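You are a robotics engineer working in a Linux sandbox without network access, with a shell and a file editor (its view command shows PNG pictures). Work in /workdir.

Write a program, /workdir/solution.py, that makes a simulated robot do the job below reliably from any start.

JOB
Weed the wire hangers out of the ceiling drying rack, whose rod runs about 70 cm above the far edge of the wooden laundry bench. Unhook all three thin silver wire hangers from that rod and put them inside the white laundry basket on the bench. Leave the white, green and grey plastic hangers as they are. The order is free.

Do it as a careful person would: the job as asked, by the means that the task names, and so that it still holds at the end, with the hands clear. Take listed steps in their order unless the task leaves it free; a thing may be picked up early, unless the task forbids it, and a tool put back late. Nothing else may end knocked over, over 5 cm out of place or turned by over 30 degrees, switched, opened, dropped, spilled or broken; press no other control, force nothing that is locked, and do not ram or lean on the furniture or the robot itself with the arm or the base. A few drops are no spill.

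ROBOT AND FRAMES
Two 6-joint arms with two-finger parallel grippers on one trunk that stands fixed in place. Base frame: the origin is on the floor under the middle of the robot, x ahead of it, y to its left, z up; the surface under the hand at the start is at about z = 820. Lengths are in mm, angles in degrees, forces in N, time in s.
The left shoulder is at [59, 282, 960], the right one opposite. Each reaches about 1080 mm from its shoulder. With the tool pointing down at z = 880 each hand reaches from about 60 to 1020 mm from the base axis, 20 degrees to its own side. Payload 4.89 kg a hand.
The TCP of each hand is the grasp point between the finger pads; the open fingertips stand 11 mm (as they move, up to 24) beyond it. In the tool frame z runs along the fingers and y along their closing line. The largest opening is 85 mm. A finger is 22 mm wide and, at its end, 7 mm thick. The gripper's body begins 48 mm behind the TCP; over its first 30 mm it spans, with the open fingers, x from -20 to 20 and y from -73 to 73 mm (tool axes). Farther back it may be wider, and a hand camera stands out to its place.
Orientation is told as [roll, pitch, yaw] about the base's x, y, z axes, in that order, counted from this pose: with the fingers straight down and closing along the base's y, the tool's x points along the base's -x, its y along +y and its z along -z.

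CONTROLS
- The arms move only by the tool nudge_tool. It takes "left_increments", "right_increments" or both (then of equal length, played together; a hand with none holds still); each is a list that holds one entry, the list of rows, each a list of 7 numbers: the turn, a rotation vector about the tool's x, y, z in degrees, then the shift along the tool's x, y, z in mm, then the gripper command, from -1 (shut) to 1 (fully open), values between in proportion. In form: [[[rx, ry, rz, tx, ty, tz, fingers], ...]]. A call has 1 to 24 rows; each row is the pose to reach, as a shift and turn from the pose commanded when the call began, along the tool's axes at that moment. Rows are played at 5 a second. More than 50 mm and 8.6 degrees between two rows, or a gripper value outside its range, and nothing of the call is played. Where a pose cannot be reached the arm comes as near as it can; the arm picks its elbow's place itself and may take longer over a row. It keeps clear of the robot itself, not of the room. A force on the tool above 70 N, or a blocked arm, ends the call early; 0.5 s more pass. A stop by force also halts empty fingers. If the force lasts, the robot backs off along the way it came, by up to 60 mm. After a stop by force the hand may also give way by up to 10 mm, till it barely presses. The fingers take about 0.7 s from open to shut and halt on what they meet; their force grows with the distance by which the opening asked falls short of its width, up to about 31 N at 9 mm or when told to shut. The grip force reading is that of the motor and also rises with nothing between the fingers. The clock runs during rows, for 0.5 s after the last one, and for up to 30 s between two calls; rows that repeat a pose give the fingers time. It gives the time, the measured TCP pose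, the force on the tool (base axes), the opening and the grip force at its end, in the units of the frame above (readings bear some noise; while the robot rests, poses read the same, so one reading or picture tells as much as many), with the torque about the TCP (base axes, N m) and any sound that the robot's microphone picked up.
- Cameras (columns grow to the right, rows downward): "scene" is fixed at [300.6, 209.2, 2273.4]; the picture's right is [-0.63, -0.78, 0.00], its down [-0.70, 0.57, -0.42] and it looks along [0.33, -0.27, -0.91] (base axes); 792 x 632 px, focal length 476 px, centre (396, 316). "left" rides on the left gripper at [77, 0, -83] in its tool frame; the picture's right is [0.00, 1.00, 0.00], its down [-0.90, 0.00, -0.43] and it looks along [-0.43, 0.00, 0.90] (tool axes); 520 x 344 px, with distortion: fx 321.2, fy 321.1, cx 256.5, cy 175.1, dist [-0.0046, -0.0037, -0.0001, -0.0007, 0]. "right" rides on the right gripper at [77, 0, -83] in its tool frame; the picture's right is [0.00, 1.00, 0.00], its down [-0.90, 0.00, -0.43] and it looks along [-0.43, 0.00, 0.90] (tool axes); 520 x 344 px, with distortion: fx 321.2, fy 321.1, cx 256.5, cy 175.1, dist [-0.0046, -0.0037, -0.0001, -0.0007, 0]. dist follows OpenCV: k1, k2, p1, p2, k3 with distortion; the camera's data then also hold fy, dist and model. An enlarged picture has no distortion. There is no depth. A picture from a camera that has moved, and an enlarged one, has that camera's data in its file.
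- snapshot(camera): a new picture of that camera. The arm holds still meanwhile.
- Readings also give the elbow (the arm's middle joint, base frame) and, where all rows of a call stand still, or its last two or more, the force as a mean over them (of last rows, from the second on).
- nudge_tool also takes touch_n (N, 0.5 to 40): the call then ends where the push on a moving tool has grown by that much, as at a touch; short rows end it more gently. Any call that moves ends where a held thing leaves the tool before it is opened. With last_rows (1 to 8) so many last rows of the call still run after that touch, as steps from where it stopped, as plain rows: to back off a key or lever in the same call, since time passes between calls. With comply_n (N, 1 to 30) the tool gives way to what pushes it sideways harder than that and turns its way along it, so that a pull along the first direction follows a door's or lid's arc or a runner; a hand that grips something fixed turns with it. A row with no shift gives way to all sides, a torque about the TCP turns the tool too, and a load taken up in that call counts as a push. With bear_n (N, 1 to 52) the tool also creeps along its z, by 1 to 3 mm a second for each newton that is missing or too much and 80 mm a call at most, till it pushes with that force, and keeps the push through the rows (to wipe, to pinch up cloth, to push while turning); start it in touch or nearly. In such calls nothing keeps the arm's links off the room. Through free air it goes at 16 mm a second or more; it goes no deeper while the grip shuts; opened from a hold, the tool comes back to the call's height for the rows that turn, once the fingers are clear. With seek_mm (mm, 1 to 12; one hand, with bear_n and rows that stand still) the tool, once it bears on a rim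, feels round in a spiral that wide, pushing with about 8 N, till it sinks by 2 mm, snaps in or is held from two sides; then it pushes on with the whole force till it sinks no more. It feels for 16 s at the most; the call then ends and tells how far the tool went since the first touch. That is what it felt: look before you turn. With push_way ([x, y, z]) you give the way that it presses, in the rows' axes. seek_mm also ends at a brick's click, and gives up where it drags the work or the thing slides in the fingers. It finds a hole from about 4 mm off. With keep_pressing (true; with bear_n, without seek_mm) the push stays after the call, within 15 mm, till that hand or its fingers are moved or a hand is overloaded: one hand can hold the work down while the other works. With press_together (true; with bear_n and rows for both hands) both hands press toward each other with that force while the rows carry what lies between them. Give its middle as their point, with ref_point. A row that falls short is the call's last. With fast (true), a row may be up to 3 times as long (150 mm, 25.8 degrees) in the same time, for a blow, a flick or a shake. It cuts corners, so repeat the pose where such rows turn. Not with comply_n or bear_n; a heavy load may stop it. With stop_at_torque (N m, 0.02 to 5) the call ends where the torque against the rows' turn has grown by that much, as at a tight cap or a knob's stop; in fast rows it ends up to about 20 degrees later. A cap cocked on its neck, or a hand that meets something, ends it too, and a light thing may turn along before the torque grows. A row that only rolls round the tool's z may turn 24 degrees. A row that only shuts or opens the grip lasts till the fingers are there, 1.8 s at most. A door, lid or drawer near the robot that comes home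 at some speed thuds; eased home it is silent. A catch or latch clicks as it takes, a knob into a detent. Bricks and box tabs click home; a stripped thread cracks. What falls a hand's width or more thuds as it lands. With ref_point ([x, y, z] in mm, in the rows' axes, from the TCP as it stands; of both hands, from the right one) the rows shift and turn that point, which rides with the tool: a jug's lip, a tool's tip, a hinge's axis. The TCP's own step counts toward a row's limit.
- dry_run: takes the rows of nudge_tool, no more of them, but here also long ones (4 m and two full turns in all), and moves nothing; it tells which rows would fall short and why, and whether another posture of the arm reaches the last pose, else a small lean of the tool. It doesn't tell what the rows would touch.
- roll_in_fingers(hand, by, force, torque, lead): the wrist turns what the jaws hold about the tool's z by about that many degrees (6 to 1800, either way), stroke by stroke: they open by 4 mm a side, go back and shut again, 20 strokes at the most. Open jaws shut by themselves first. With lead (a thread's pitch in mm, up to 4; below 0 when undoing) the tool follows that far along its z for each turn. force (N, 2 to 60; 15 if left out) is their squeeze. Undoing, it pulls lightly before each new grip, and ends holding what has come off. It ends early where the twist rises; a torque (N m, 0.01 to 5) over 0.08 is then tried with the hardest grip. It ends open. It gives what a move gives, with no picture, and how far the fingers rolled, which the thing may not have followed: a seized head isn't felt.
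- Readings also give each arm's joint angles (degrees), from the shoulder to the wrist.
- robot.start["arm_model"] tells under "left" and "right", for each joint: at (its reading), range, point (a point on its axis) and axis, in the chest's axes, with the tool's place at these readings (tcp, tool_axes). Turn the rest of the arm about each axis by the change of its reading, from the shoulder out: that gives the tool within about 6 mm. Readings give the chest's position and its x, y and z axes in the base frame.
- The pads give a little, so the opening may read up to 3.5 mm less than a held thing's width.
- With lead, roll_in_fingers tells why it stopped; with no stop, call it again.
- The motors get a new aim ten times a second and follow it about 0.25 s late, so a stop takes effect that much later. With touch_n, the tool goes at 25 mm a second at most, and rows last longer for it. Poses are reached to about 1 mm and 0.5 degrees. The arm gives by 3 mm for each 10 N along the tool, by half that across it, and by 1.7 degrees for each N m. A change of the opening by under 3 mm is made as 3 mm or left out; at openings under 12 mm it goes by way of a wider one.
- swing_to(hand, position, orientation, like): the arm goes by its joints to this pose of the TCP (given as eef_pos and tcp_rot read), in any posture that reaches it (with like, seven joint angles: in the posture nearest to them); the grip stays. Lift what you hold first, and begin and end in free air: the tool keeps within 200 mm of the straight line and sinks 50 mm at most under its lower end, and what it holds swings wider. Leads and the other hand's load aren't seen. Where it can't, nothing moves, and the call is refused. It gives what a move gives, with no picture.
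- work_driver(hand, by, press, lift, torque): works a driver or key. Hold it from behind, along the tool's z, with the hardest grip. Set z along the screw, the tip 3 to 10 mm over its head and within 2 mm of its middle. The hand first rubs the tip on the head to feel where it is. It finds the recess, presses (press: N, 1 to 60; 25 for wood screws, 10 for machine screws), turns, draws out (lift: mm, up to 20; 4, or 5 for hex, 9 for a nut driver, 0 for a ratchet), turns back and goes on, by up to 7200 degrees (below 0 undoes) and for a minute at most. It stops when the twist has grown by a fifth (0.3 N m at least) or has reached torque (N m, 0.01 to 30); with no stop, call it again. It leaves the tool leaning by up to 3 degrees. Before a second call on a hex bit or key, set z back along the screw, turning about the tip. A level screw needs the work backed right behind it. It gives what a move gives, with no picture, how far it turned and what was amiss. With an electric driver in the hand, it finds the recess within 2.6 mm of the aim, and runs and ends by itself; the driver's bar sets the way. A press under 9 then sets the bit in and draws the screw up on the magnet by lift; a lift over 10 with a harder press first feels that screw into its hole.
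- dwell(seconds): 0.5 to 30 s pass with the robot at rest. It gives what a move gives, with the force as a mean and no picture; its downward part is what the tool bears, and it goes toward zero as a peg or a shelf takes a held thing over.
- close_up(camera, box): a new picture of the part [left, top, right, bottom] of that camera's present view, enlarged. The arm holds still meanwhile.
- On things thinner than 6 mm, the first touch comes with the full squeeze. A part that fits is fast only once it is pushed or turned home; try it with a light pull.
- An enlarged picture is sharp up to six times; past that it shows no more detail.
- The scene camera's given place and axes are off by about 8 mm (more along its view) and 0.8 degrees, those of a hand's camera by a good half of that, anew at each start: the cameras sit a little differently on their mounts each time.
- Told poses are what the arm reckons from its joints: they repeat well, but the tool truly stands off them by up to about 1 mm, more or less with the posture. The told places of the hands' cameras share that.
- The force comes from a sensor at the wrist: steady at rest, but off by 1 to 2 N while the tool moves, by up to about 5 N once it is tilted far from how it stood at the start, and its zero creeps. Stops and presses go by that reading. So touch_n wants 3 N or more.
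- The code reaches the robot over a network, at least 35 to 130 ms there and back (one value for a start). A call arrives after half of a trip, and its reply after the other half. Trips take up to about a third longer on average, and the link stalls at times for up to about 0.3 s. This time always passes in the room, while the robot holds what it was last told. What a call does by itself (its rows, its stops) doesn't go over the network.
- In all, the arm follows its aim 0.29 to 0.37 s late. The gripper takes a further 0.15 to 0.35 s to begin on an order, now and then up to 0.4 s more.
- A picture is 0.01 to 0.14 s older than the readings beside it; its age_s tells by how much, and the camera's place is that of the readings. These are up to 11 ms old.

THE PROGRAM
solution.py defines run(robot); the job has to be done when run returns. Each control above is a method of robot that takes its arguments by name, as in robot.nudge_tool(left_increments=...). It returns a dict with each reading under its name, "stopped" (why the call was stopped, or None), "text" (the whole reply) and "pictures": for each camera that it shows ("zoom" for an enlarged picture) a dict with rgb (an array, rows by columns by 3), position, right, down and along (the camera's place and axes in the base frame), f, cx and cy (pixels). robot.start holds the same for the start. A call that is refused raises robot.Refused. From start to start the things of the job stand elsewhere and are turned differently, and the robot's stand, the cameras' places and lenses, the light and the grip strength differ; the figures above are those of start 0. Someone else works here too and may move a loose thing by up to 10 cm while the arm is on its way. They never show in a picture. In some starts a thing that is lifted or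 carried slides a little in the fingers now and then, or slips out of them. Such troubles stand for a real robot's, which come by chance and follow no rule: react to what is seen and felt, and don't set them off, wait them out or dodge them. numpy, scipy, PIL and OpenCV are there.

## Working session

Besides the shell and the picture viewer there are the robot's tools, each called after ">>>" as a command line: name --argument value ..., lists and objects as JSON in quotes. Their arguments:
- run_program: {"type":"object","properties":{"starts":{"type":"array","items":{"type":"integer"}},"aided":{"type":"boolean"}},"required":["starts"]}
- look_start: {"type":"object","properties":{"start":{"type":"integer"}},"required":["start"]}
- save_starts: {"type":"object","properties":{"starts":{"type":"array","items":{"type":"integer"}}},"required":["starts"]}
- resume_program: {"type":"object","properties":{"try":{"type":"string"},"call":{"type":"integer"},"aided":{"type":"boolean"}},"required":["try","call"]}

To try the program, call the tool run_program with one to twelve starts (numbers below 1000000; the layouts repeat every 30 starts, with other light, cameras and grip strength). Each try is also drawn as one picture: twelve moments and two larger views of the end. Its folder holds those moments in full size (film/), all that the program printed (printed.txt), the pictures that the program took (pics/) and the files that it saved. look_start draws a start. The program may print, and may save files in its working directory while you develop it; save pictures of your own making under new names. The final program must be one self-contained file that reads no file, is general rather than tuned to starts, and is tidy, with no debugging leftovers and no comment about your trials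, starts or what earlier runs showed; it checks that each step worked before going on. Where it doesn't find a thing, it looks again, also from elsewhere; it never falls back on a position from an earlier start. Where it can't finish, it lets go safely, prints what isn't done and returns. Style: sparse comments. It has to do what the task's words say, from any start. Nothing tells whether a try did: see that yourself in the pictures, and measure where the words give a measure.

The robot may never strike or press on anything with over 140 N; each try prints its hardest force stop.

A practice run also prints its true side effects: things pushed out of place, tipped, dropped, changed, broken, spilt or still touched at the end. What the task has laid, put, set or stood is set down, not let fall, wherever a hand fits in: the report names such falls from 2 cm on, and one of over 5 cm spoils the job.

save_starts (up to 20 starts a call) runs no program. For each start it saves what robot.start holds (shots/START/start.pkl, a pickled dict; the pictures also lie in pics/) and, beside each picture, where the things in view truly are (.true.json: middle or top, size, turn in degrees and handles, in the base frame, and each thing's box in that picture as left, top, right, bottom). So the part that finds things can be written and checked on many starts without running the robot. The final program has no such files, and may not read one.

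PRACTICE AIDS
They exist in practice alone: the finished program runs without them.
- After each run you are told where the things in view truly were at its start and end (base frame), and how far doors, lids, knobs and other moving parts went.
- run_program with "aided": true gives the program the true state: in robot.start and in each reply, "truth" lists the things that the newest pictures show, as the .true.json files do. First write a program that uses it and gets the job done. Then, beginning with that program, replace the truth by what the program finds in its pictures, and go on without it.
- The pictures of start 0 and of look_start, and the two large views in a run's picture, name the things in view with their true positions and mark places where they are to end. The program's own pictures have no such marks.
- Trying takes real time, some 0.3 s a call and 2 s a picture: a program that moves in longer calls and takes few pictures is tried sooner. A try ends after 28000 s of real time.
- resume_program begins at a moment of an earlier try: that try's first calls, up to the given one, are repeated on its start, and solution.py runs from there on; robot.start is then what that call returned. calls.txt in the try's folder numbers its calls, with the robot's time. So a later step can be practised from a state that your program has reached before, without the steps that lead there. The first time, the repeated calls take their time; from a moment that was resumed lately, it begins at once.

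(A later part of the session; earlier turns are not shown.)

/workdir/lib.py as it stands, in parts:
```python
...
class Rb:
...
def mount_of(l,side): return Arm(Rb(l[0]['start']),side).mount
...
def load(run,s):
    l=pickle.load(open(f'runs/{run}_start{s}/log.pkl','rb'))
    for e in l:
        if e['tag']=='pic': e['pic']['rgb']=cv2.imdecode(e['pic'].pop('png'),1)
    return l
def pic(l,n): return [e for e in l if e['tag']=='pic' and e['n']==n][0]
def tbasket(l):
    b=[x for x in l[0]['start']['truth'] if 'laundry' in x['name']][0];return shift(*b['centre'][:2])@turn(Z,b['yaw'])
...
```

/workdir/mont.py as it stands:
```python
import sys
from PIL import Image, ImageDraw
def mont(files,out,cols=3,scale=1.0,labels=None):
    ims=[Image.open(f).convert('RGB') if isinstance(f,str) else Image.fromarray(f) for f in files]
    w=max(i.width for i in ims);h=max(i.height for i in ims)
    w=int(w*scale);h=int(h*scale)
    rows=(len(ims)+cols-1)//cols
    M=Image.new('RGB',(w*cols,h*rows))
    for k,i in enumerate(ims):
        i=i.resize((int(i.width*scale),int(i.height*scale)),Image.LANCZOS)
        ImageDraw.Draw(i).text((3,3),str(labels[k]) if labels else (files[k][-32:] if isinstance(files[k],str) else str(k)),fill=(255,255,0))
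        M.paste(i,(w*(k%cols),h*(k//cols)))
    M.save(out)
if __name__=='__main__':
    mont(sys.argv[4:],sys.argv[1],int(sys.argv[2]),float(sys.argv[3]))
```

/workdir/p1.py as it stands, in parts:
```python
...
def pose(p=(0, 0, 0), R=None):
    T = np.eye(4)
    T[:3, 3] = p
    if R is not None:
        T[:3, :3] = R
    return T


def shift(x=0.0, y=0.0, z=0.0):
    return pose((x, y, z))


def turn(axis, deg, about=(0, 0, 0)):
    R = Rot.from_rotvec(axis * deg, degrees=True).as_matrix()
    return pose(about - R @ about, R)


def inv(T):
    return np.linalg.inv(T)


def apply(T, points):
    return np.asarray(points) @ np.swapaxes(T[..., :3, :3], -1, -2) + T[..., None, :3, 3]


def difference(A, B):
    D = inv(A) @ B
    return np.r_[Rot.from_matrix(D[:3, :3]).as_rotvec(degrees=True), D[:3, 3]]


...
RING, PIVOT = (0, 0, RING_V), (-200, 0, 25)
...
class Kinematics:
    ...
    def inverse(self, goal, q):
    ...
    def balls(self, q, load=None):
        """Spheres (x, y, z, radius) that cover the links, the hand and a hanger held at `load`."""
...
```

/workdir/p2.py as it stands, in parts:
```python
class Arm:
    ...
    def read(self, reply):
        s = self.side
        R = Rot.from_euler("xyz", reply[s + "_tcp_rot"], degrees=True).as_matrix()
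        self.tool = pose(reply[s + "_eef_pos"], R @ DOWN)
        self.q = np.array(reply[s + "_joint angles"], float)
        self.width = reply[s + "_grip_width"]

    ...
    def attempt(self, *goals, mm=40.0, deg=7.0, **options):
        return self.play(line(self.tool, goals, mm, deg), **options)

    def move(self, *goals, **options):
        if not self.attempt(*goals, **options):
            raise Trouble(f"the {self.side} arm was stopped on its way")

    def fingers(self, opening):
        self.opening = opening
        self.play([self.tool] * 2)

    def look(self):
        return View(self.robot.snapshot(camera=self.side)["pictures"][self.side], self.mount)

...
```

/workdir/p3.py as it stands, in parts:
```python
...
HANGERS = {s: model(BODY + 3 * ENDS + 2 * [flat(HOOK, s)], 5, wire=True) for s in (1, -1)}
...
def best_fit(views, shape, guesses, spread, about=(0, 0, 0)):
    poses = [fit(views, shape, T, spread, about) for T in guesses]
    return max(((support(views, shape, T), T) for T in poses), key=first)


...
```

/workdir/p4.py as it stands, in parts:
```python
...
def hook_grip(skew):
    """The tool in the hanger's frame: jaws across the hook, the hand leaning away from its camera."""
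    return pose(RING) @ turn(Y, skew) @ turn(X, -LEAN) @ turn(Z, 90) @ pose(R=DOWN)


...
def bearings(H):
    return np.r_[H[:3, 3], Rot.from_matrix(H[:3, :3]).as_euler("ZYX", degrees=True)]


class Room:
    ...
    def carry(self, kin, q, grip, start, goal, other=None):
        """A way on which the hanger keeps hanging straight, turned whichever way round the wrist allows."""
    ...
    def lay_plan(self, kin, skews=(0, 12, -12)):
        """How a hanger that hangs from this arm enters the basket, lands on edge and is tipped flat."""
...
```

View /workdir/runs/020_start1/film.png

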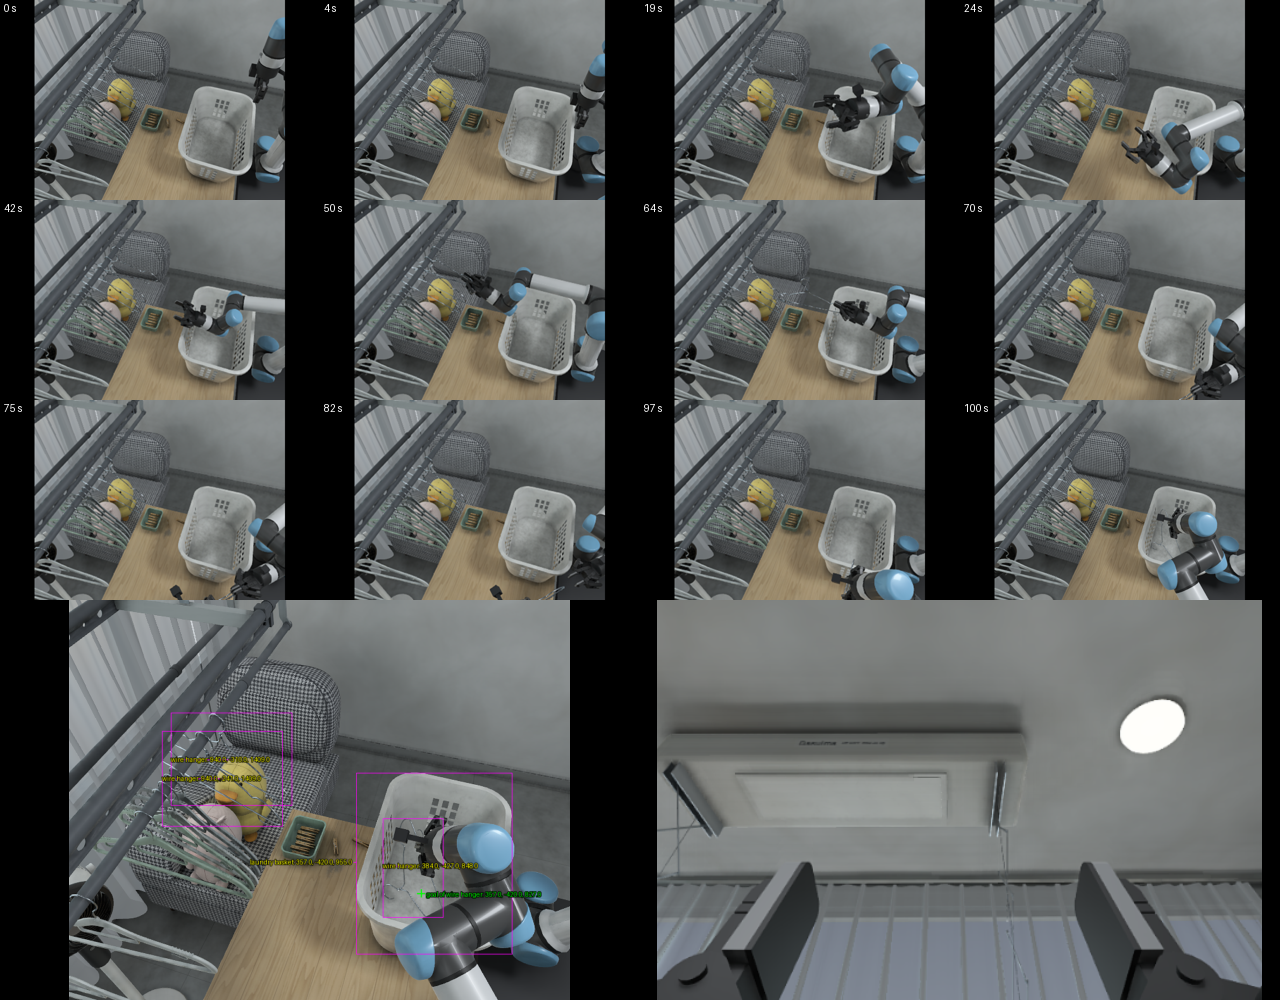

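```bash
cd /workdir && cat >> lib.py <<'E'
def arm_at(l,n,side):
    A=Arm(Rb(l[0]['start']),side);A.read(pic(l,n)['r']);return A
E
python - <<'E'
from lib import *
np.set_printoptions(precision=0)
for run,s,n in (('020',19,98),('020',1,37)):
    l=load(run,s);W=Room();W.basket=tbasket(l);W.rod=np.array([940,1503.]);L=arm_at(l,n,'left');R=arm_at(l,n,'right')
    lay=W.lay_plan(L.kin);g=hook_grip(lay.skew)
    gap,way=W.carry(L.kin,L.q,g,L.tool@inv(g),lay.entry,R.balls());print(gap,L.q,R.q,len(way),bearings(lay.entry));q=L.q
    for k,T in enumerate(way):
        q=L.kin.inverse(T,q)
        if q is None: print('fail',k,bearings(T@inv(g)));break
        if k%6==0 or k>len(way)-8: print(k,q,bearings(T@inv(g)),round(W.gap(L.kin.balls(q,inv(g)),R.balls())))
E
cat > e8.py <<'E'

def note(*a,**k): pass
def camera_mount(*a): return np.eye(4)
import pickle
def run(robot):
    np.set_printoptions(precision=1,suppress=True)
    robot.start['pictures']={'right':0,'left':0};L=Arm(robot,'left');R=Arm(robot,'right');L.opening=0
    W=Room();W.basket=shift(357,-420)@turn(Z,89);lay=W.lay_plan(L.kin);g=hook_grip(lay.skew)
    gap,way=W.carry(L.kin,L.q,g,L.tool@inv(g),lay.entry,R.balls())
    n=len(way);cuts=[0,20,n-20,n-12,n-8,n-6,n-4,n-2,n]
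    for a,b in zip(cuts,cuts[1:]):
        ok=L.attempt(*way[a:b]);r=robot.snapshot(camera='left');H=L.tool@inv(g);c=apply(H,[(0,0,83)])[0]
        w=min([x for x in r['truth'] if x['name']=='wire hanger'],key=lambda x:np.linalg.norm(x['centre']-c))
        print(b,ok,L.width,bearings(H),(w['centre']-c)@H[:3,:3],w['foot_top_z'])
        if not ok: break
E
cat p1.py p2.py p3.py p4.py e8.py > solution.py
```

```text
    lay [-1. -0.] [  45.   18.    0.   22.   82.  -14.    0. -129.]
-inf [ 13.  -8.   0.  67.  67.  67. 152.] [  3. -28.   0.  61.  12. -91.  -2.] 14 [ 414. -228. 1209.   90.   22.    0.]
0 [ 16.  -7.   0.  67.  70.  68. 159.] [ 376.   51. 1213.   49.   17.    0.] 79
fail 2 [ 383.    4. 1212.   56.   17.    0.]
    lay [-1.  0.] [  43.   14.   12.   30.   62.   -7.    8. -119.]
48.4925658489744 [ -2.  -9.   0.  67.  51.  59. 135.] [  2. -28.   0.  61.  12. -91.  -2.] 65 [ 430. -391. 1230.   89.   30.    0.]
0 [ -1.  -6.   0.  63.  48.  60. 129.] [ 381.  144. 1206.   38.   14.    0.] 79
6 [ 9. 11.  0. 41. 29. 70. 96.] [ 381.  144. 1206.   -3.   13.    0.] 133
12 [20. 24.  0. 20. 16. 83. 67.] [ 381.  144. 1206.  -45.   11.    0.] 130
18 [29. 24.  0. 19. 17. 96. 38.] [ 381.  144. 1206.  -86.    9.    0.] 119
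24 [ 35.  13.   0.  38.  33. 108.   4.] [ 381.  144. 1206. -127.    7.    0.] 78
30 [ 37.  -0.   0.  57.  54. 114. -37.] [ 381.  144. 1206. -168.    5.    0.] 88
36 [ 33. -11.   0.  71.  74. 109. -86.] [ 381.  144. 1206.  151.    3.    0.] 118
42 [  24.  -17.    0.   77.   82.   93. -135.] [ 381.  144. 1206.  110.    1.    0.] 116
48 [  27.  -12.    0.   74.   86.   84. -150.] [ 389.   60. 1210.   89.    5.    0.] 105
54 [  38.    0.    0.   67.   98.   82. -136.] [ 404. -109. 1218.   89.   14.    0.] 86
58 [  44.   10.    0.   60.  105.   81. -129.] [ 414. -222. 1223.   89.   21.    0.] 69
59 [  45.   12.    0.   58.  107.   80. -127.] [ 417. -250. 1224.   89.   22.   -0.] 59
60 [  46.   15.    0.   55.  109.   80. -125.] [ 419. -278. 1225.   89.   24.    0.] 51
61 [  47.   18.    0.   53.  110.   80. -124.] [ 422. -307. 1226.   89.   25.   -0.] 53
62 [  48.   21.    0.   50.  112.   80. -122.] [ 424. -335. 1228.   89.   27.    0.] 48
63 [  49.   24.    0.   46.  113.   80. -121.] [ 427. -363. 1229.   89.   28.    0.] 59
64 [  50.   27.    0.   43.  114.   80. -119.] [ 430. -391. 1230.   89.   30.    0.] 69
```

>>> resume_program --try "020_start1" --call 36 --aided true

```text
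start 1: the program ran to its end; ended at 102 s after 9 calls; force stops 0; side effects: none; picture: runs/021_start1/film.png
truly, at the start (base frame, mm): wire hanger middle [940.0, -397.0, 1409.0], turned 4.0 degrees; laundry basket middle [357.0, -420.0, 955.0], turned 89.0 degrees; wire hanger middle [940.0, -310.0, 1409.0], turned 163.0 degrees; wire hanger middle [940.0, -241.0, 1409.0], turned -17.0 degrees; plastic hanger middle [592.0, 415.0, 823.0], turned -90.0 degrees; plastic hanger middle [940.0, 289.0, 1410.0], turned 3.0 degrees; sponge middle [300.0, 300.0, 836.0]
truly, at the end (base frame, mm): wire hanger middle [350.0, -205.0, 1046.0], turned 8.0 degrees; laundry basket middle [357.0, -420.0, 955.0], turned 89.0 degrees; wire hanger middle [940.0, -310.0, 1409.0], turned 163.0 degrees; wire hanger middle [940.0, -241.0, 1409.0], turned -17.0 degrees
truly, parts that move: right rack extension slides from -190 (shut) to 120 (open) mm: 0 at the start, 0 to 0 on the way, 0 at the end
20 True 52.8 [ 380.6  144.7 1207.3  -92.9    8.3   -0.2] [6.5 0.1 1.6] [1165.0, 1415.0]
45 True 52.4 [ 381.3  144.7 1206.    95.9    0.1   -0. ] [7.2 0.5 0. ] [1161.0, 1418.0]
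53 True 52.1 [ 398.1  -53.6 1215.    88.8   11.2    0.1] [ 6.7  0.7 -0.1] [1167.0, 1423.0]
57 False 40.9 [ 409.6 -166.2 1220.5   89.1   17.5    0. ] [  17.    57.  -262.7] [808.0, 1281.0]
```

```bash
cd /workdir && ls runs/021_start1/pics/ && python mont.py v/a.png 2 1.3 runs/021_start1/pics/*left.png
```

```text
051_left.json
051_left.png
055_left.json
055_left.png
057_left.json
057_left.png
059_left.json
059_left.png
```

View /workdir/v/a.png

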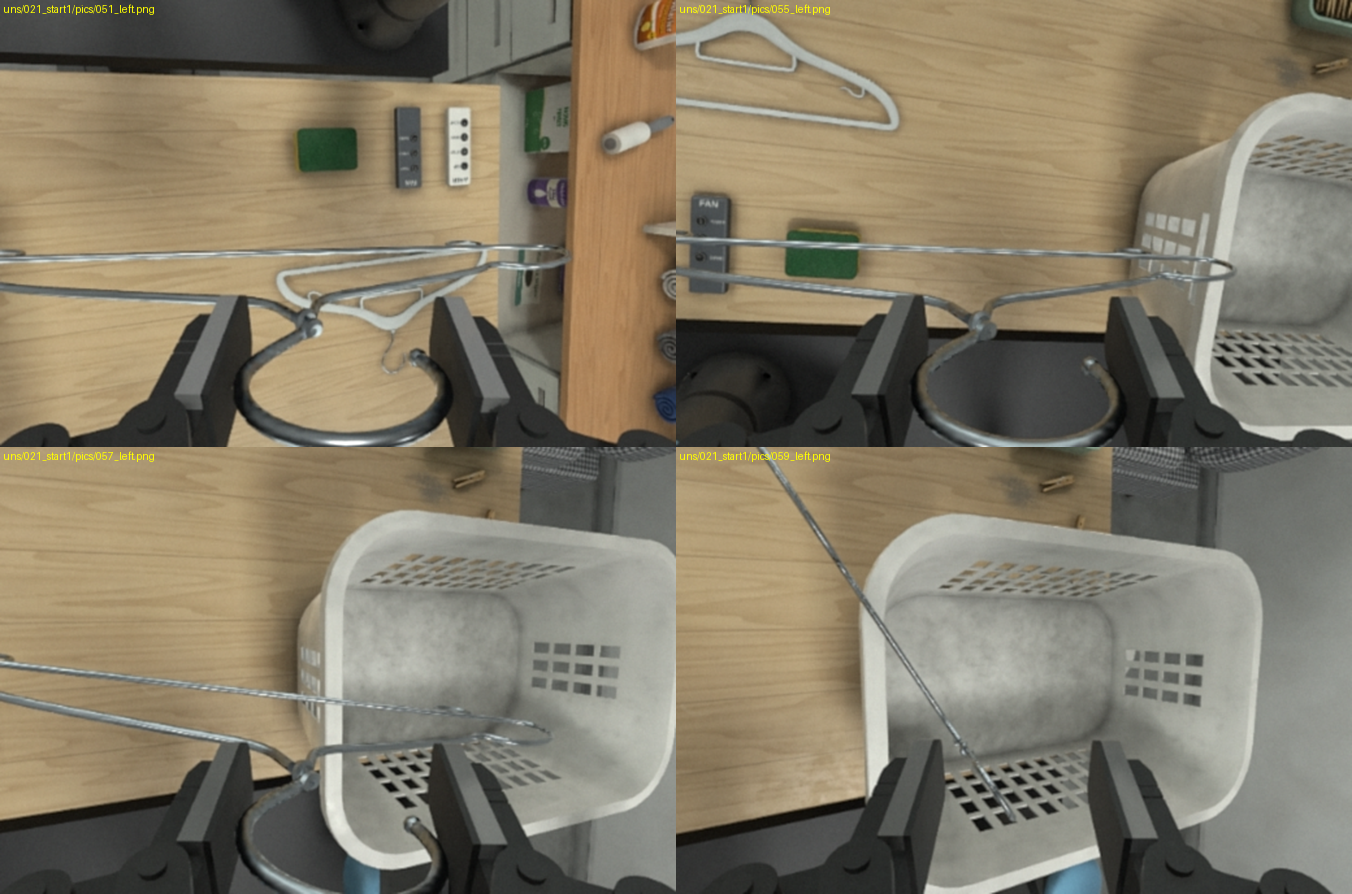

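```bash
cd /workdir && python - <<'E'
from lib import *
l=load('020',1);np.set_printoptions(precision=6)
m=mount_of(l,'left');H=[e for e in l if e['tag']=='near'][0]['H']
print(pic(l,37)['r']['left_gripper_force'],[ (s,[e['r']['left_gripper_force'] for e in load('020',s) if e['tag']=='pic' and e['n']==37]) for s in (9,14,15,16,17)])
open('e8.py','w').write(f'''
def note(*a,**k): pass
def camera_mount(*a): return np.array({m.tolist()})
H0=np.array({H.tolist()})
def run(robot):
    np.set_printoptions(precision=1,suppress=True)
    robot.start['pictures']={{'right':0,'left':0}};L=Arm(robot,'left');R=Arm(robot,'right');R.opening=0
    g=hook_grip(SK);L.move(H0@g,mm=15);L.fingers(0);R.fingers(30);R.move(R.tool@shift(z=-110));L.load=inv(g)
    def see(t):
        v=L.look();sc,H=best_fit([v],HANGERS[1],[L.tool@L.load],(3,4,3,1,3,2),RING);L.load=inv(L.tool)@H
        print(t,robot.dwell(seconds=.5)['time_s'],L.width,round(sc,2),difference(L.tool@inv(g)@pose(RING),H@pose(RING)))
    see('a')
    for k in range(3): robot.dwell(seconds=8);see('wait')
    for k in range(6):
        if not L.attempt(shift(y=150*(-1)**k)@L.tool,mm=25): print('lost');break
        see('move')
SK=12
''')
E
cat p1.py p2.py p3.py p4.py e8.py > solution.py
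```

```text
28.0 [(9, [45.0]), (14, [26.4]), (15, [24.1]), (16, [20.4]), (17, [20.1])]
```

>>> resume_program --try "020_start1" --call 30

```text
start 1: the program ran to its end; ended at 131 s after 33 calls; force stops 0; side effects: wire hanger is still touched; picture: runs/022_start1/film.png
truly, at the start (base frame, mm): wire hanger middle [940.0, -397.0, 1409.0], turned 4.0 degrees; laundry basket middle [357.0, -420.0, 955.0], turned 89.0 degrees; wire hanger middle [940.0, -310.0, 1409.0], turned 163.0 degrees; wire hanger middle [940.0, -241.0, 1409.0], turned -17.0 degrees; plastic hanger middle [592.0, 415.0, 823.0], turned -90.0 degrees; plastic hanger middle [940.0, 289.0, 1410.0], turned 3.0 degrees; sponge middle [300.0, 300.0, 836.0]
truly, at the end (base frame, mm): wire hanger middle [401.0, 165.0, 1285.0], turned 35.0 degrees; laundry basket middle [357.0, -420.0, 955.0], turned 89.0 degrees; wire hanger middle [940.0, -310.0, 1409.0], turned 163.0 degrees; wire hanger middle [940.0, -241.0, 1409.0], turned -17.0 degrees
truly, parts that move: right rack extension slides from -190 (shut) to 120 (open) mm: 0 at the start, 0 to 0 on the way, 0 at the end
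a 82.4 53.2 0.57 [ 0.5 -1.5 -0.2 -0.5 -0.8  2.1]
wait 92.2 53.2 0.57 [ 0.5 -1.5 -0.2 -0.5 -0.8  2.1]
wait 101.9 53.2 0.56 [ 0.5 -1.5 -0.2 -0.5 -0.8  2.1]
wait 111.6 53.2 0.57 [ 0.5 -1.5 -0.2 -0.5 -0.8  2.1]
move 115.0 53.2 0.58 [ 0.5 -1.5 -0.2 -0.5 -0.8  2.1]
move 118.1 53.2 0.57 [ 0.5 -1.5 -0.2 -0.5 -0.8  2.1]
move 121.4 52.4 0.55 [-0.6 -6.4 -4.3 -0.8  1.1  1.7]
move 124.7 52.4 0.57 [-0.6 -6.4 -4.3 -0.8  1.1  1.7]
move 128.0 52.1 0.56 [-1.4 -9.4 -9.5 -1.2  2.5  2. ]
move 131.1 52.1 0.59 [-1.6 -7.2 -8.9 -1.3  3.2  0.6]
```

```bash
cd /workdir && cat mk.sh && wc -l p?.py dev.py && cat p1.py p2.py
```

```text
#!/bin/sh
cd /workdir
if [ "$1" = final ]; then cat p1.py p2.py p3.py p4.py p5.py | grep -v '#DBG' > solution.py; else cat p1.py p2.py p3.py p4.py p5.py dev.py > solution.py; fi
python -c "import ast;ast.parse(open('solution.py').read())" && wc -l solution.py
  202 p1.py
   48 p2.py
  210 p3.py
  207 p4.py
  243 p5.py
   40 dev.py
  950 total
import itertools
from functools import cached_property
from types import SimpleNamespace

import cv2
import numpy as np
from scipy.ndimage import gaussian_filter, gaussian_filter1d, maximum_filter
from scipy.signal import fftconvolve
from scipy.spatial.transform import Rotation as Rot

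X, Y, Z = np.eye(3)
DOWN = np.diag([-1.0, 1.0, -1.0])
BENCH_Z = 820.0
FLOOR_Z, RIM_Z = BENCH_Z + 4, BENCH_Z + 270
ROD_RADIUS = 11.5
OPEN = 85.0


class Trouble(Exception):
    pass


# ---------------------------------------------------------------- geometry

def first(entry):
    return entry[0]


def unit(v):
    v = np.asarray(v, float)
    return v / np.maximum(np.linalg.norm(v, axis=-1, keepdims=True), 1e-9)


def pose(p=(0, 0, 0), R=None):
    T = np.eye(4)
    T[:3, 3] = p
    if R is not None:
        T[:3, :3] = R
    return T


def shift(x=0.0, y=0.0, z=0.0):
    return pose((x, y, z))


def turn(axis, deg, about=(0, 0, 0)):
    R = Rot.from_rotvec(axis * deg, degrees=True).as_matrix()
    return pose(about - R @ about, R)


def inv(T):
    return np.linalg.inv(T)


def apply(T, points):
    return np.asarray(points) @ np.swapaxes(T[..., :3, :3], -1, -2) + T[..., None, :3, 3]


def difference(A, B):
    D = inv(A) @ B
    return np.r_[Rot.from_matrix(D[:3, :3]).as_rotvec(degrees=True), D[:3, 3]]


def offset(d):
    return pose(d[3:], Rot.from_rotvec(d[:3], degrees=True).as_matrix())


def apart(A, B):
    d = difference(A, B)
    return np.linalg.norm(d[3:]), np.linalg.norm(d[:3])


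def line(start, goals, mm, deg):
    poses = []
    for goal in goals:
        length, angle = apart(start, goal)
        n = int(max(1, np.ceil(length / mm), np.ceil(angle / deg)))
        poses += [start @ offset(difference(start, goal) * k / n) for k in range(1, n + 1)]
        start = goal
    return poses


def level(az, el=0.0):
    """Fingers toward that bearing and elevation, closing sideways, camera on top."""
    return turn(Z, az) @ turn(Y, -90 - el) @ pose(R=DOWN) @ turn(Z, 180)


def basket_gap(basket, balls):
    p = apply(inv(basket), balls[:, :3])
    height = np.clip(p[:, 2], FLOOR_Z, RIM_Z - 9)
    t = (height - FLOOR_Z) / (RIM_Z - FLOOR_Z)
    lip = 9.0 * (t > 0.85)
    q = np.abs(p[:, :2]) - np.column_stack([156 + 28 * t, 61 + 28 * t])
    side = np.linalg.norm(np.maximum(q, 0), axis=1) + np.minimum(q.max(1), 0) - 88 - lip
    return (np.hypot(side, p[:, 2] - height) - lip - balls[:, 3]).min()


def ball_gap(a, b):
    return (np.linalg.norm(a[:, None, :3] - b[:, :3], axis=2) - a[:, None, 3] - b[:, 3]).min()


def resample(corners, step):
    """Points along a polyline, and its direction at each."""
    corners = np.asarray(corners, float)
    along = np.r_[0, np.cumsum(np.linalg.norm(np.diff(corners, axis=0), axis=1))]
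    cuts = np.linspace(0, along[-1], max(2, round(along[-1] / step) + 1))
    p = np.column_stack([np.interp(cuts, along, c) for c in corners.T])
    return (p[1:] + p[:-1]) / 2, unit(p[1:] - p[:-1])


def curves(polylines, step):
    return [np.vstack(part) for part in zip(*(resample(c, step) for c in polylines))]


# A hanger's frame: origin in the middle of its bar, x along the bar, z toward the hook.
HALF = [(0, 0), (195, 0), (200, 1), (207, 5), (210, 13), (208, 24), (200, 37), (187, 48.5), (170, 57.5), (150, 62),
        (140, 59.5), (129, 53.5), (120, 58), (100, 68), (60, 83), (20, 98), (10, 104), (4, 116), (0, 122)]
HOOK = [(0, 122), (0, 133), (10, 142), (20, 152), (24, 164), (23, 175), (17, 185), (9, 189.5), (0, 191),
        (-9, 189), (-17, 184), (-23, 174), (-25, 164), (-23, 156)]
LUG = [(136, -2), (136, -14), (143, -23), (152, -25), (160, -23), (165, -18), (165, -12)]
ROD_V, RING_V, FOOT_V = 177.0, 167.0, -27.0


def flat(outline, sign):
    return [(sign * u, 0, v) for u, v in outline]


BODY = [flat(part, sign) for part in (HALF, LUG) for sign in (-1, 1)]
HULL = curves(BODY + [flat(HOOK, 1)], 24)[0]
RING, PIVOT = (0, 0, RING_V), (-200, 0, 25)
SAGGED_HULL = np.vstack([HULL, apply(turn(Y, 13, PIVOT), HULL[HULL[:, 2] < 20])])


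def hanger_balls(H, hull=HULL):
    return np.column_stack([apply(H, hull), np.full(len(hull), 5.0)])


# ---------------------------------------------------------------- arms

class Kinematics:
    def __init__(self, start, side):
        m = {k: np.array(v, float) for k, v in start["arm_model"][side].items()}
        chest = pose(start["chest position"], np.transpose(start["chest axes"]))
        self.at = m["at"]
        self.limits = m["range"].T + np.outer([3, -3], m["range"][:, 1] > 0)
        self.point = apply(chest, m["point"])
        self.axis = unit(m["axis"] @ chest[:3, :3].T)
        self.tool = chest @ pose(m["tcp"], Rot.from_matrix(m["tool_axes"].T).as_matrix())
        self.inward = -1.0 if side == "left" else 1.0
        self.bend = -self.inward
        self.hull = HULL if side == "left" else SAGGED_HULL

    def forward(self, q):
        turns = Rot.from_rotvec(self.axis * np.radians(q - self.at)[:, None]).as_matrix()
        R, t = np.eye(3), np.zeros(3)
        points, axes = [], []
        for p, a, T in zip(self.point, self.axis, turns):
            points.append(R @ p + t)
            axes.append(R @ a)
            t = t + R @ (p - T @ p)
            R = R @ T
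        return pose(t, R) @ self.tool, np.array(points), np.array(axes)

    def inverse(self, goal, q):
        q = np.array(q, float)
        for _ in range(40):
            T, points, axes = self.forward(q)
            err = np.r_[goal[:3, 3] - T[:3, 3], 200 * Rot.from_matrix(goal[:3, :3] @ T[:3, :3].T).as_rotvec()]
            if np.linalg.norm(err) < 0.5:
                return q
            J = np.vstack([np.cross(axes, T[:3, 3] - points).T, 200 * axes.T])
            dq = np.degrees(np.linalg.solve(J.T @ J + 25 * np.eye(7), J.T @ err))
            q = np.clip(q + dq * min(1, 20 / np.abs(dq).max()), *self.limits)
        return None

    def posture(self, goal):
        """Joint angles for a pose, elbow up and the wrist bent to the side that this arm works with."""
        wrist = apply(goal, [(0, 0, -242)])[0] - self.point[0]
        bearing = np.arctan2(self.inward * wrist[1], wrist[0]) - np.arcsin(min(1, 134 / np.hypot(*wrist[:2])))
        q = np.array([np.degrees(bearing), 0, 0, 90, 90, 90, 0.0])
        across = self.forward(q)[2][1]
        along = self.bend * goal[:3, 2]
        q[4] = (np.degrees(np.arctan2(along @ np.cross(across, Z), -along[2])) + 166) % 360 - 76
        q[5] = self.bend * np.degrees(np.arccos(np.clip(self.inward * goal[:3, 2] @ across, -1, 1)))
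        T, points, axes = self.forward(q)
        if np.linalg.norm(points[4] + goal[:3, 3] - T[:3, 3] - points[0]) > 806:
            return None
        q[6] = difference(T, goal)[2] * np.sign(axes[6] @ T[:3, 2])
        return self.inverse(goal, np.clip(q, *self.limits))

    def balls(self, q, load=None):
        """Spheres (x, y, z, radius) that cover the links, the hand and a hanger held at `load`."""
        T, p, a = self.forward(q)
        across = self.inward * a[1]
        h = apply(T, [(0, 0, -262), (0, 0, -85), (0, -45, -60), (0, 45, -60), (40, 0, -110), (77, 0, -95),
                      (0, 0, -30), (0, 0, 0)])
        links = [(p[0], p[1] + 20 * across, 72, 4), (p[1], p[3] + 131 * across, 47, 30),
                 (p[3] + 145 * across, p[3], 60, 4), (p[3], p[4], 60, 18),
                 (p[4] - 28 * across, p[5], 50, 7), (p[5] + 0.2 * (p[5] - p[6]), p[6], 46, 6), (h[0], h[1], 42, 8),
                 (h[2], h[3], 28, 3), (h[4], h[5], 30, 2), (h[6], h[7], 22, 2)]
        balls = [np.column_stack([np.linspace(s, e, n), np.full(n, r)]) for s, e, r, n in links]
        return np.vstack(balls if load is None else balls + [hanger_balls(T @ load, self.hull)])


class Arm:
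    def __init__(self, robot, side):
        self.robot, self.side = robot, side
        self.kin = Kinematics(robot.start, side)
        self.read(robot.start)
        self.opening = OPEN
        self.load = None
        self.mount = camera_mount(robot.start["pictures"][side], self.tool)

    def read(self, reply):
        s = self.side
        R = Rot.from_euler("xyz", reply[s + "_tcp_rot"], degrees=True).as_matrix()
        self.tool = pose(reply[s + "_eef_pos"], R @ DOWN)
        self.q = np.array(reply[s + "_joint angles"], float)
        self.width = reply[s + "_grip_width"]

    def play(self, poses, **options):
        """True if the tool got to the last of the poses."""
        command = 2 * self.opening / OPEN - 1
        for k in range(0, len(poses), 24):
            part = poses[k:k + 24]
            rows = [difference(self.tool, T).tolist() + [command] for T in part]
            reply = self.robot.nudge_tool(**{self.side + "_increments": [rows]}, **options)
            self.read(reply)
            mm, deg = apart(self.tool, part[-1])
            if reply["stopped"] or mm > 8 or deg > 4:
                note("short", self.side, str(reply["stopped"])[:62], round(mm), round(deg), reply[self.side + "_contact_force"])  #DBG
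                return False
        return True

    def attempt(self, *goals, mm=40.0, deg=7.0, **options):
        return self.play(line(self.tool, goals, mm, deg), **options)

    def move(self, *goals, **options):
        if not self.attempt(*goals, **options):
            raise Trouble(f"the {self.side} arm was stopped on its way")

    def fingers(self, opening):
        self.opening = opening
        self.play([self.tool] * 2)

    def look(self):
        return View(self.robot.snapshot(camera=self.side)["pictures"][self.side], self.mount)

    def balls(self):
        return self.kin.balls(self.q, self.load)
```

```bash
cd /workdir && cat p3.py
```

```text
# ---------------------------------------------------------------- seeing

def rounded_box(a, b, r, z):
    t = np.radians(np.arange(0, 91, 10))
    arc = np.column_stack([a - r + r * np.cos(t), b - r + r * np.sin(t), np.full(len(t), z)])
    return np.vstack([arc, arc[::-1] * (-1, 1, 1), arc * (-1, -1, 1), arc[::-1] * (1, -1, 1), arc[:1]])


def model(polylines, step, wire=False):
    points, tangents = curves(polylines, step)
    return SimpleNamespace(points=points, tangents=tangents, wire=wire)


def pad_edges(side):
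    face, inner, outer = 42.5 * side, 44.1 * side, 49.3 * side
    return [[(11, inner, -24), (11, inner, 7)], [(11, outer, -24), (11, outer, 7)], [(9, face, 10.8), (-9, face, 10.8)],
            [(-10.5, face, -20), (-10.5, face, 9)]] + 3 * [[(11, inner, 8), (11, outer, 8)]]


PADS = model(pad_edges(1) + pad_edges(-1), 2)
RIM = model([rounded_box(290, 195, 105, RIM_Z), rounded_box(272, 177, 88, RIM_Z)], 8)
SKETCH, FRAME = model(BODY, 12, wire=True), model(BODY, 6, wire=True)
ENDS = [flat(HALF[2:8], s) for s in (1, -1)]
NECKS = {s: model([flat([(4, 137), (18, 150)], s)], 2, wire=True) for s in (1, -1)}
HANGERS = {s: model(BODY + 3 * ENDS + 2 * [flat(HOOK, s)], 5, wire=True) for s in (1, -1)}


class View:
    def __init__(self, picture, mount=np.eye(4)):
        self.pose = pose(picture["position"], np.transpose([picture[k] for k in ("right", "down", "along")])) @ mount
        self.eye = self.pose[:3, 3]
        self.f, self.centre = picture["f"], np.array([picture["cx"], picture["cy"]]) - 0.5
        rgb = np.asarray(picture["rgb"], np.float32)
        if picture.get("dist") is not None:
            lens = np.array([[self.f, 0, self.centre[0]], [0, self.f, self.centre[1]], [0, 0, 1]])
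            maps = cv2.initUndistortRectifyMap(lens, np.array(picture["dist"], float), None, lens, rgb.shape[1::-1], cv2.CV_32F)
            rgb = cv2.remap(rgb, *maps, cv2.INTER_CUBIC, borderMode=cv2.BORDER_REPLICATE).clip(0)
        self.rgb = rgb
        self.size = np.array(rgb.shape[1::-1])
        grey = rgb.mean(2)
        self.grey = np.log(grey + 0.3 * np.median(grey) + 1)

    def project(self, points):
        p = (points - self.eye) @ self.pose[:3, :3]
        scale = self.f / np.maximum(p[..., 2], 20)
        return p[..., :2] * scale[..., None] + self.centre, scale

    def inside(self, uv, border=3):
        return ((uv > border) & (uv < self.size - 1 - border)).all(-1)

    def sample(self, uv, image=None):
        rows = uv.reshape(-1, uv.shape[-2], 2).astype(np.float32)
        image = self.grey if image is None else image
        parts = [cv2.remap(image, rows[k:k + 30000], None, cv2.INTER_LINEAR, borderMode=cv2.BORDER_REPLICATE)
                 for k in range(0, len(rows), 30000)]
        return np.vstack(parts).reshape(uv.shape[:-1] + image.shape[2:])

    @cached_property
    def lines(self):
        """For each of twelve directions, how much a thin line stands out near each pixel."""
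        pixels = np.dstack(np.meshgrid(*map(np.arange, self.size)))
        maps = []
        for angle in np.arange(12) * np.pi / 12:
            along, normal = np.array([[np.cos(angle), np.sin(angle)], [-np.sin(angle), np.cos(angle)]])
            g = sum(self.sample(pixels + k * along) for k in (-3, -1.5, 0, 1.5, 3)) / 5
            a, b = (self.sample(pixels + k * normal, g) for k in (-3, 3))
            raw = np.maximum(np.abs(g - (a + b) / 2) - 0.6 * np.abs(a - b), 0)
            near = maximum_filter(raw / (raw + 0.08), 3)
            near = gaussian_filter(near, 1.3) - gaussian_filter(near, 8)
            maps.append(near / (near.std() + 0.02))
        return np.array(maps)

    def across(self, shape, T, reach):
        """Evidence (0 to 1) for a wire or an edge at steps to either side of each point of a shape."""
        points = apply(T, shape.points)
        uv, scale = self.project(points)
        ahead = self.project(apply(T, shape.points + shape.tangents))[0] - uv
        along = unit(ahead)
        normal = along[..., ::-1] * (1, -1)
        step = np.maximum(scale, 0.6) if shape.wire else np.full_like(scale, 0.6)
        cut = uv[..., None, :] + (normal * step[..., None])[..., None, :] * np.arange(-reach - 4, reach + 5)[:, None]
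        g = sum(self.sample(cut + k * along[..., None, :]) for k in (-2, 0, 2)) / 3
        if shape.wire:
            middle, spread = (g[..., 8:] + g[..., :-8]) / 2, np.abs(g[..., 8:] - g[..., :-8])
            raw = sum(np.abs(g[..., k:k - 8] - middle) for k in (3, 4, 5)) / 3 - 0.6 * spread
        else:
            raw = 0.5 * np.abs(g[..., 5:-3] - g[..., 3:-5])
        raw = np.maximum(raw, 0)
        weight = np.minimum(np.linalg.norm(ahead, axis=-1) / scale, 1) * self.inside(uv)
        return raw / (raw + 0.06), weight, uv, normal / step[..., None]


def support(views, shape, T, slack=2):
    """How much better the pictures show a shape at T than just beside it."""
    total = mass = 0
    for view in views:
        evidence, weight = view.across(shape, T, 8)[:2]
        gain = evidence[..., 8 - slack:9 + slack].max(-1) - evidence[..., [0, 1, -2, -1]].mean(-1)
        total, mass = total + (gain * weight).sum(-1), mass + weight.sum(-1)
    return total / np.maximum(mass, 0.15 * len(shape.points))


def fit(views, shape, T, spread, about=(0, 0, 0), stiff=0.002):
    """The pose near T that the pictures show best; spread is its likely error, as in difference()."""
    rng = np.random.default_rng(0)
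    spread = np.asarray(spread, float)

    def at(x):
        return T @ pose(about) @ offset(x * spread) @ inv(pose(about))

    x, cov = np.zeros(6), np.eye(6)
    for count in (4000, 1500, 800, 500, 400, 400):
        tries = rng.multivariate_normal(np.zeros(6), cov, count).astype(np.float32)
        tries[0] = 0
        score, mass = 0, 1e-6
        for view in views:
            evidence, weight, uv, normal = view.across(shape, at(x), 50)
            seen = weight > 0.05
            if not seen.any():
                continue
            slope = np.float32([((view.project(apply(at(x + d), shape.points))[0] - uv) * normal).sum(1)[seen] * 100
                                for d in np.eye(6) / 100])
            moves = tries @ slope
            evidence = gaussian_filter1d(evidence[seen], 0.6 + 0.12 * moves.std(), axis=1)
            cells = np.stack([moves + 50, np.broadcast_to(np.float32(range(seen.sum())), moves.shape)], -1)
            score, mass = score + view.sample(cells, evidence) @ weight[seen], mass + weight.sum()
        order = np.argsort(stiff * ((x + tries) ** 2 * (spread > 0)).sum(1) - score / mass)
        best = tries[order[:30]]
        x, cov = x + best[0], 1.3 * np.cov(best.T) + 0.03 * cov
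    return at(x)


def search_plane(views, shape, z, span, cell=5.0):
    """Likely poses of a shape that lies level at height z over the bench, the best first."""
    xs, ys = np.arange(-50, 1000, cell), np.arange(-850, 850, cell)
    ground = np.dstack([*np.meshgrid(xs, ys, indexing="ij"), np.full((len(xs), len(ys)), z)])
    field = 0
    for view in views:
        uv = view.project(ground)[0]
        g = view.sample(uv, cv2.GaussianBlur(view.grey, None, 1.0))
        slope = (cv2.Sobel(g, -1, 0, 1) + 1j * cv2.Sobel(g, -1, 1, 0)) / 8
        field = field + view.inside(uv) * slope ** 2 / (np.abs(slope) ** 2 + 0.03 ** 2)
    field = gaussian_filter(field, 1.2) - gaussian_filter(field, 7)
    half = int(np.linalg.norm(shape.points[:, :2], axis=1).max() / cell) + 2
    scores = []
    for yaw in range(0, span, 3):
        stamp = np.zeros((2 * half + 1,) * 2, np.complex64)
        cells = np.round(apply(turn(Z, yaw), shape.points)[:, :2] / cell).astype(int)
        np.add.at(stamp, tuple((half - cells).T), -(apply(turn(Z, yaw), shape.tangents) @ (1, -1j, 0)) ** 2)
        scores.append(fftconvolve(field, stamp, "same").real)
    return [shift(xs[i], ys[j]) @ turn(Z, 3 * k) for k, i, j in peaks(np.array(scores), 9)[:20]]


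def camera_mount(picture, tool):
    """The error of a hand camera's given pose, from where it shows the open fingers."""
    view = View(picture)
    return inv(view.pose) @ tool @ inv(fit([view], PADS, tool, (0.4, 0.4, 0.4, 5, 5, 5))) @ view.pose


def best_fit(views, shape, guesses, spread, about=(0, 0, 0)):
    poses = [fit(views, shape, T, spread, about) for T in guesses]
    return max(((support(views, shape, T), T) for T in poses), key=first)


def rod_places(views):
    """Where (x, z) a dark rod may run across in front of the robot, the best first."""
    grid = np.stack(np.meshgrid(np.arange(740, 1160, 3.0), np.arange(1400, 1620, 2.0), np.arange(-380, 0, 20.0),
                                indexing="ij"), -1)[..., [0, 2, 1]]
    score = 0
    for view, side in itertools.product(views, (-1, 1)):
        out = side * unit(np.cross(Y, grid - view.eye))
        inner, outer = (view.sample(view.project(grid + r * out)[0]) for r in (ROD_RADIUS - 4, ROD_RADIUS + 4))
        score = score + np.tanh(3 * (outer - inner)).mean(-1)
    return [grid[i, j, 0, ::2] for i, j in peaks(score, 11)]


def peaks(score, size):
    cells = np.argwhere(score == maximum_filter(score, size))
    return cells[np.argsort(-score[tuple(cells.T)])]


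def scan(views, shape, poses):
    """A quick, forgiving score for a wire shape at each of many poses."""
    total = 0
    for view in views:
        uv, scale = view.project(apply(poses, shape.points))
        ahead = view.project(apply(poses, shape.points + shape.tangents))[0] - uv
        bins = np.round(np.arctan2(ahead[..., 1], ahead[..., 0]) * 12 / np.pi).astype(int) % 12
        u, v = np.moveaxis(np.clip(np.round(uv), 0, view.size - 1).astype(int), -1, 0)
        weight = view.inside(uv) * np.minimum(np.linalg.norm(ahead, axis=-1) / scale, 1)
        total = total + np.sqrt(0.05 + np.maximum((view.lines[bins, v, u] * weight).mean(-1), -0.05))
    return total / len(views)


def hangers_on(views, rod):
    """The wire hangers on a rod at (x, z), the surest first; hook is 1 where a hook opens toward the robot, else -1."""
    places = np.array([shift(rod[0], y, rod[1] - ROD_V) for y in range(-620, 300, 3)])
    poses = places[:, None] @ np.array([turn(Z, yaw) for yaw in np.arange(-45, 46, 1.5)])
    fits = [fit(views, FRAME, poses[i, j], (0.5, 0.5, 1.5, 4, 4, 4)) for i, j in peaks(scan(views, SKETCH, poses), 9)[:8]]
    scores = [np.sort([support([view], FRAME, H) for view in views])[:2].mean() for H in fits]
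    note("rod", rod, [(round(H[1, 3]), round(s, 2)) for s, H in zip(scores, fits)])  #DBG
    found = []
    for score, H in sorted(zip(scores, fits), key=first, reverse=True):
        if score > 0.35 and all(abs(H[1, 3] - other.pose[1, 3]) > 10 for other in found):
            hook = max(NECKS, key=lambda s: support(views, NECKS[s], H, 1))
            note("neck", [round(support(views, NECKS[s], H, 1), 2) for s in (1, -1)], H=H)  #DBG
            found.append(SimpleNamespace(pose=H, hook=hook))
    return found
```

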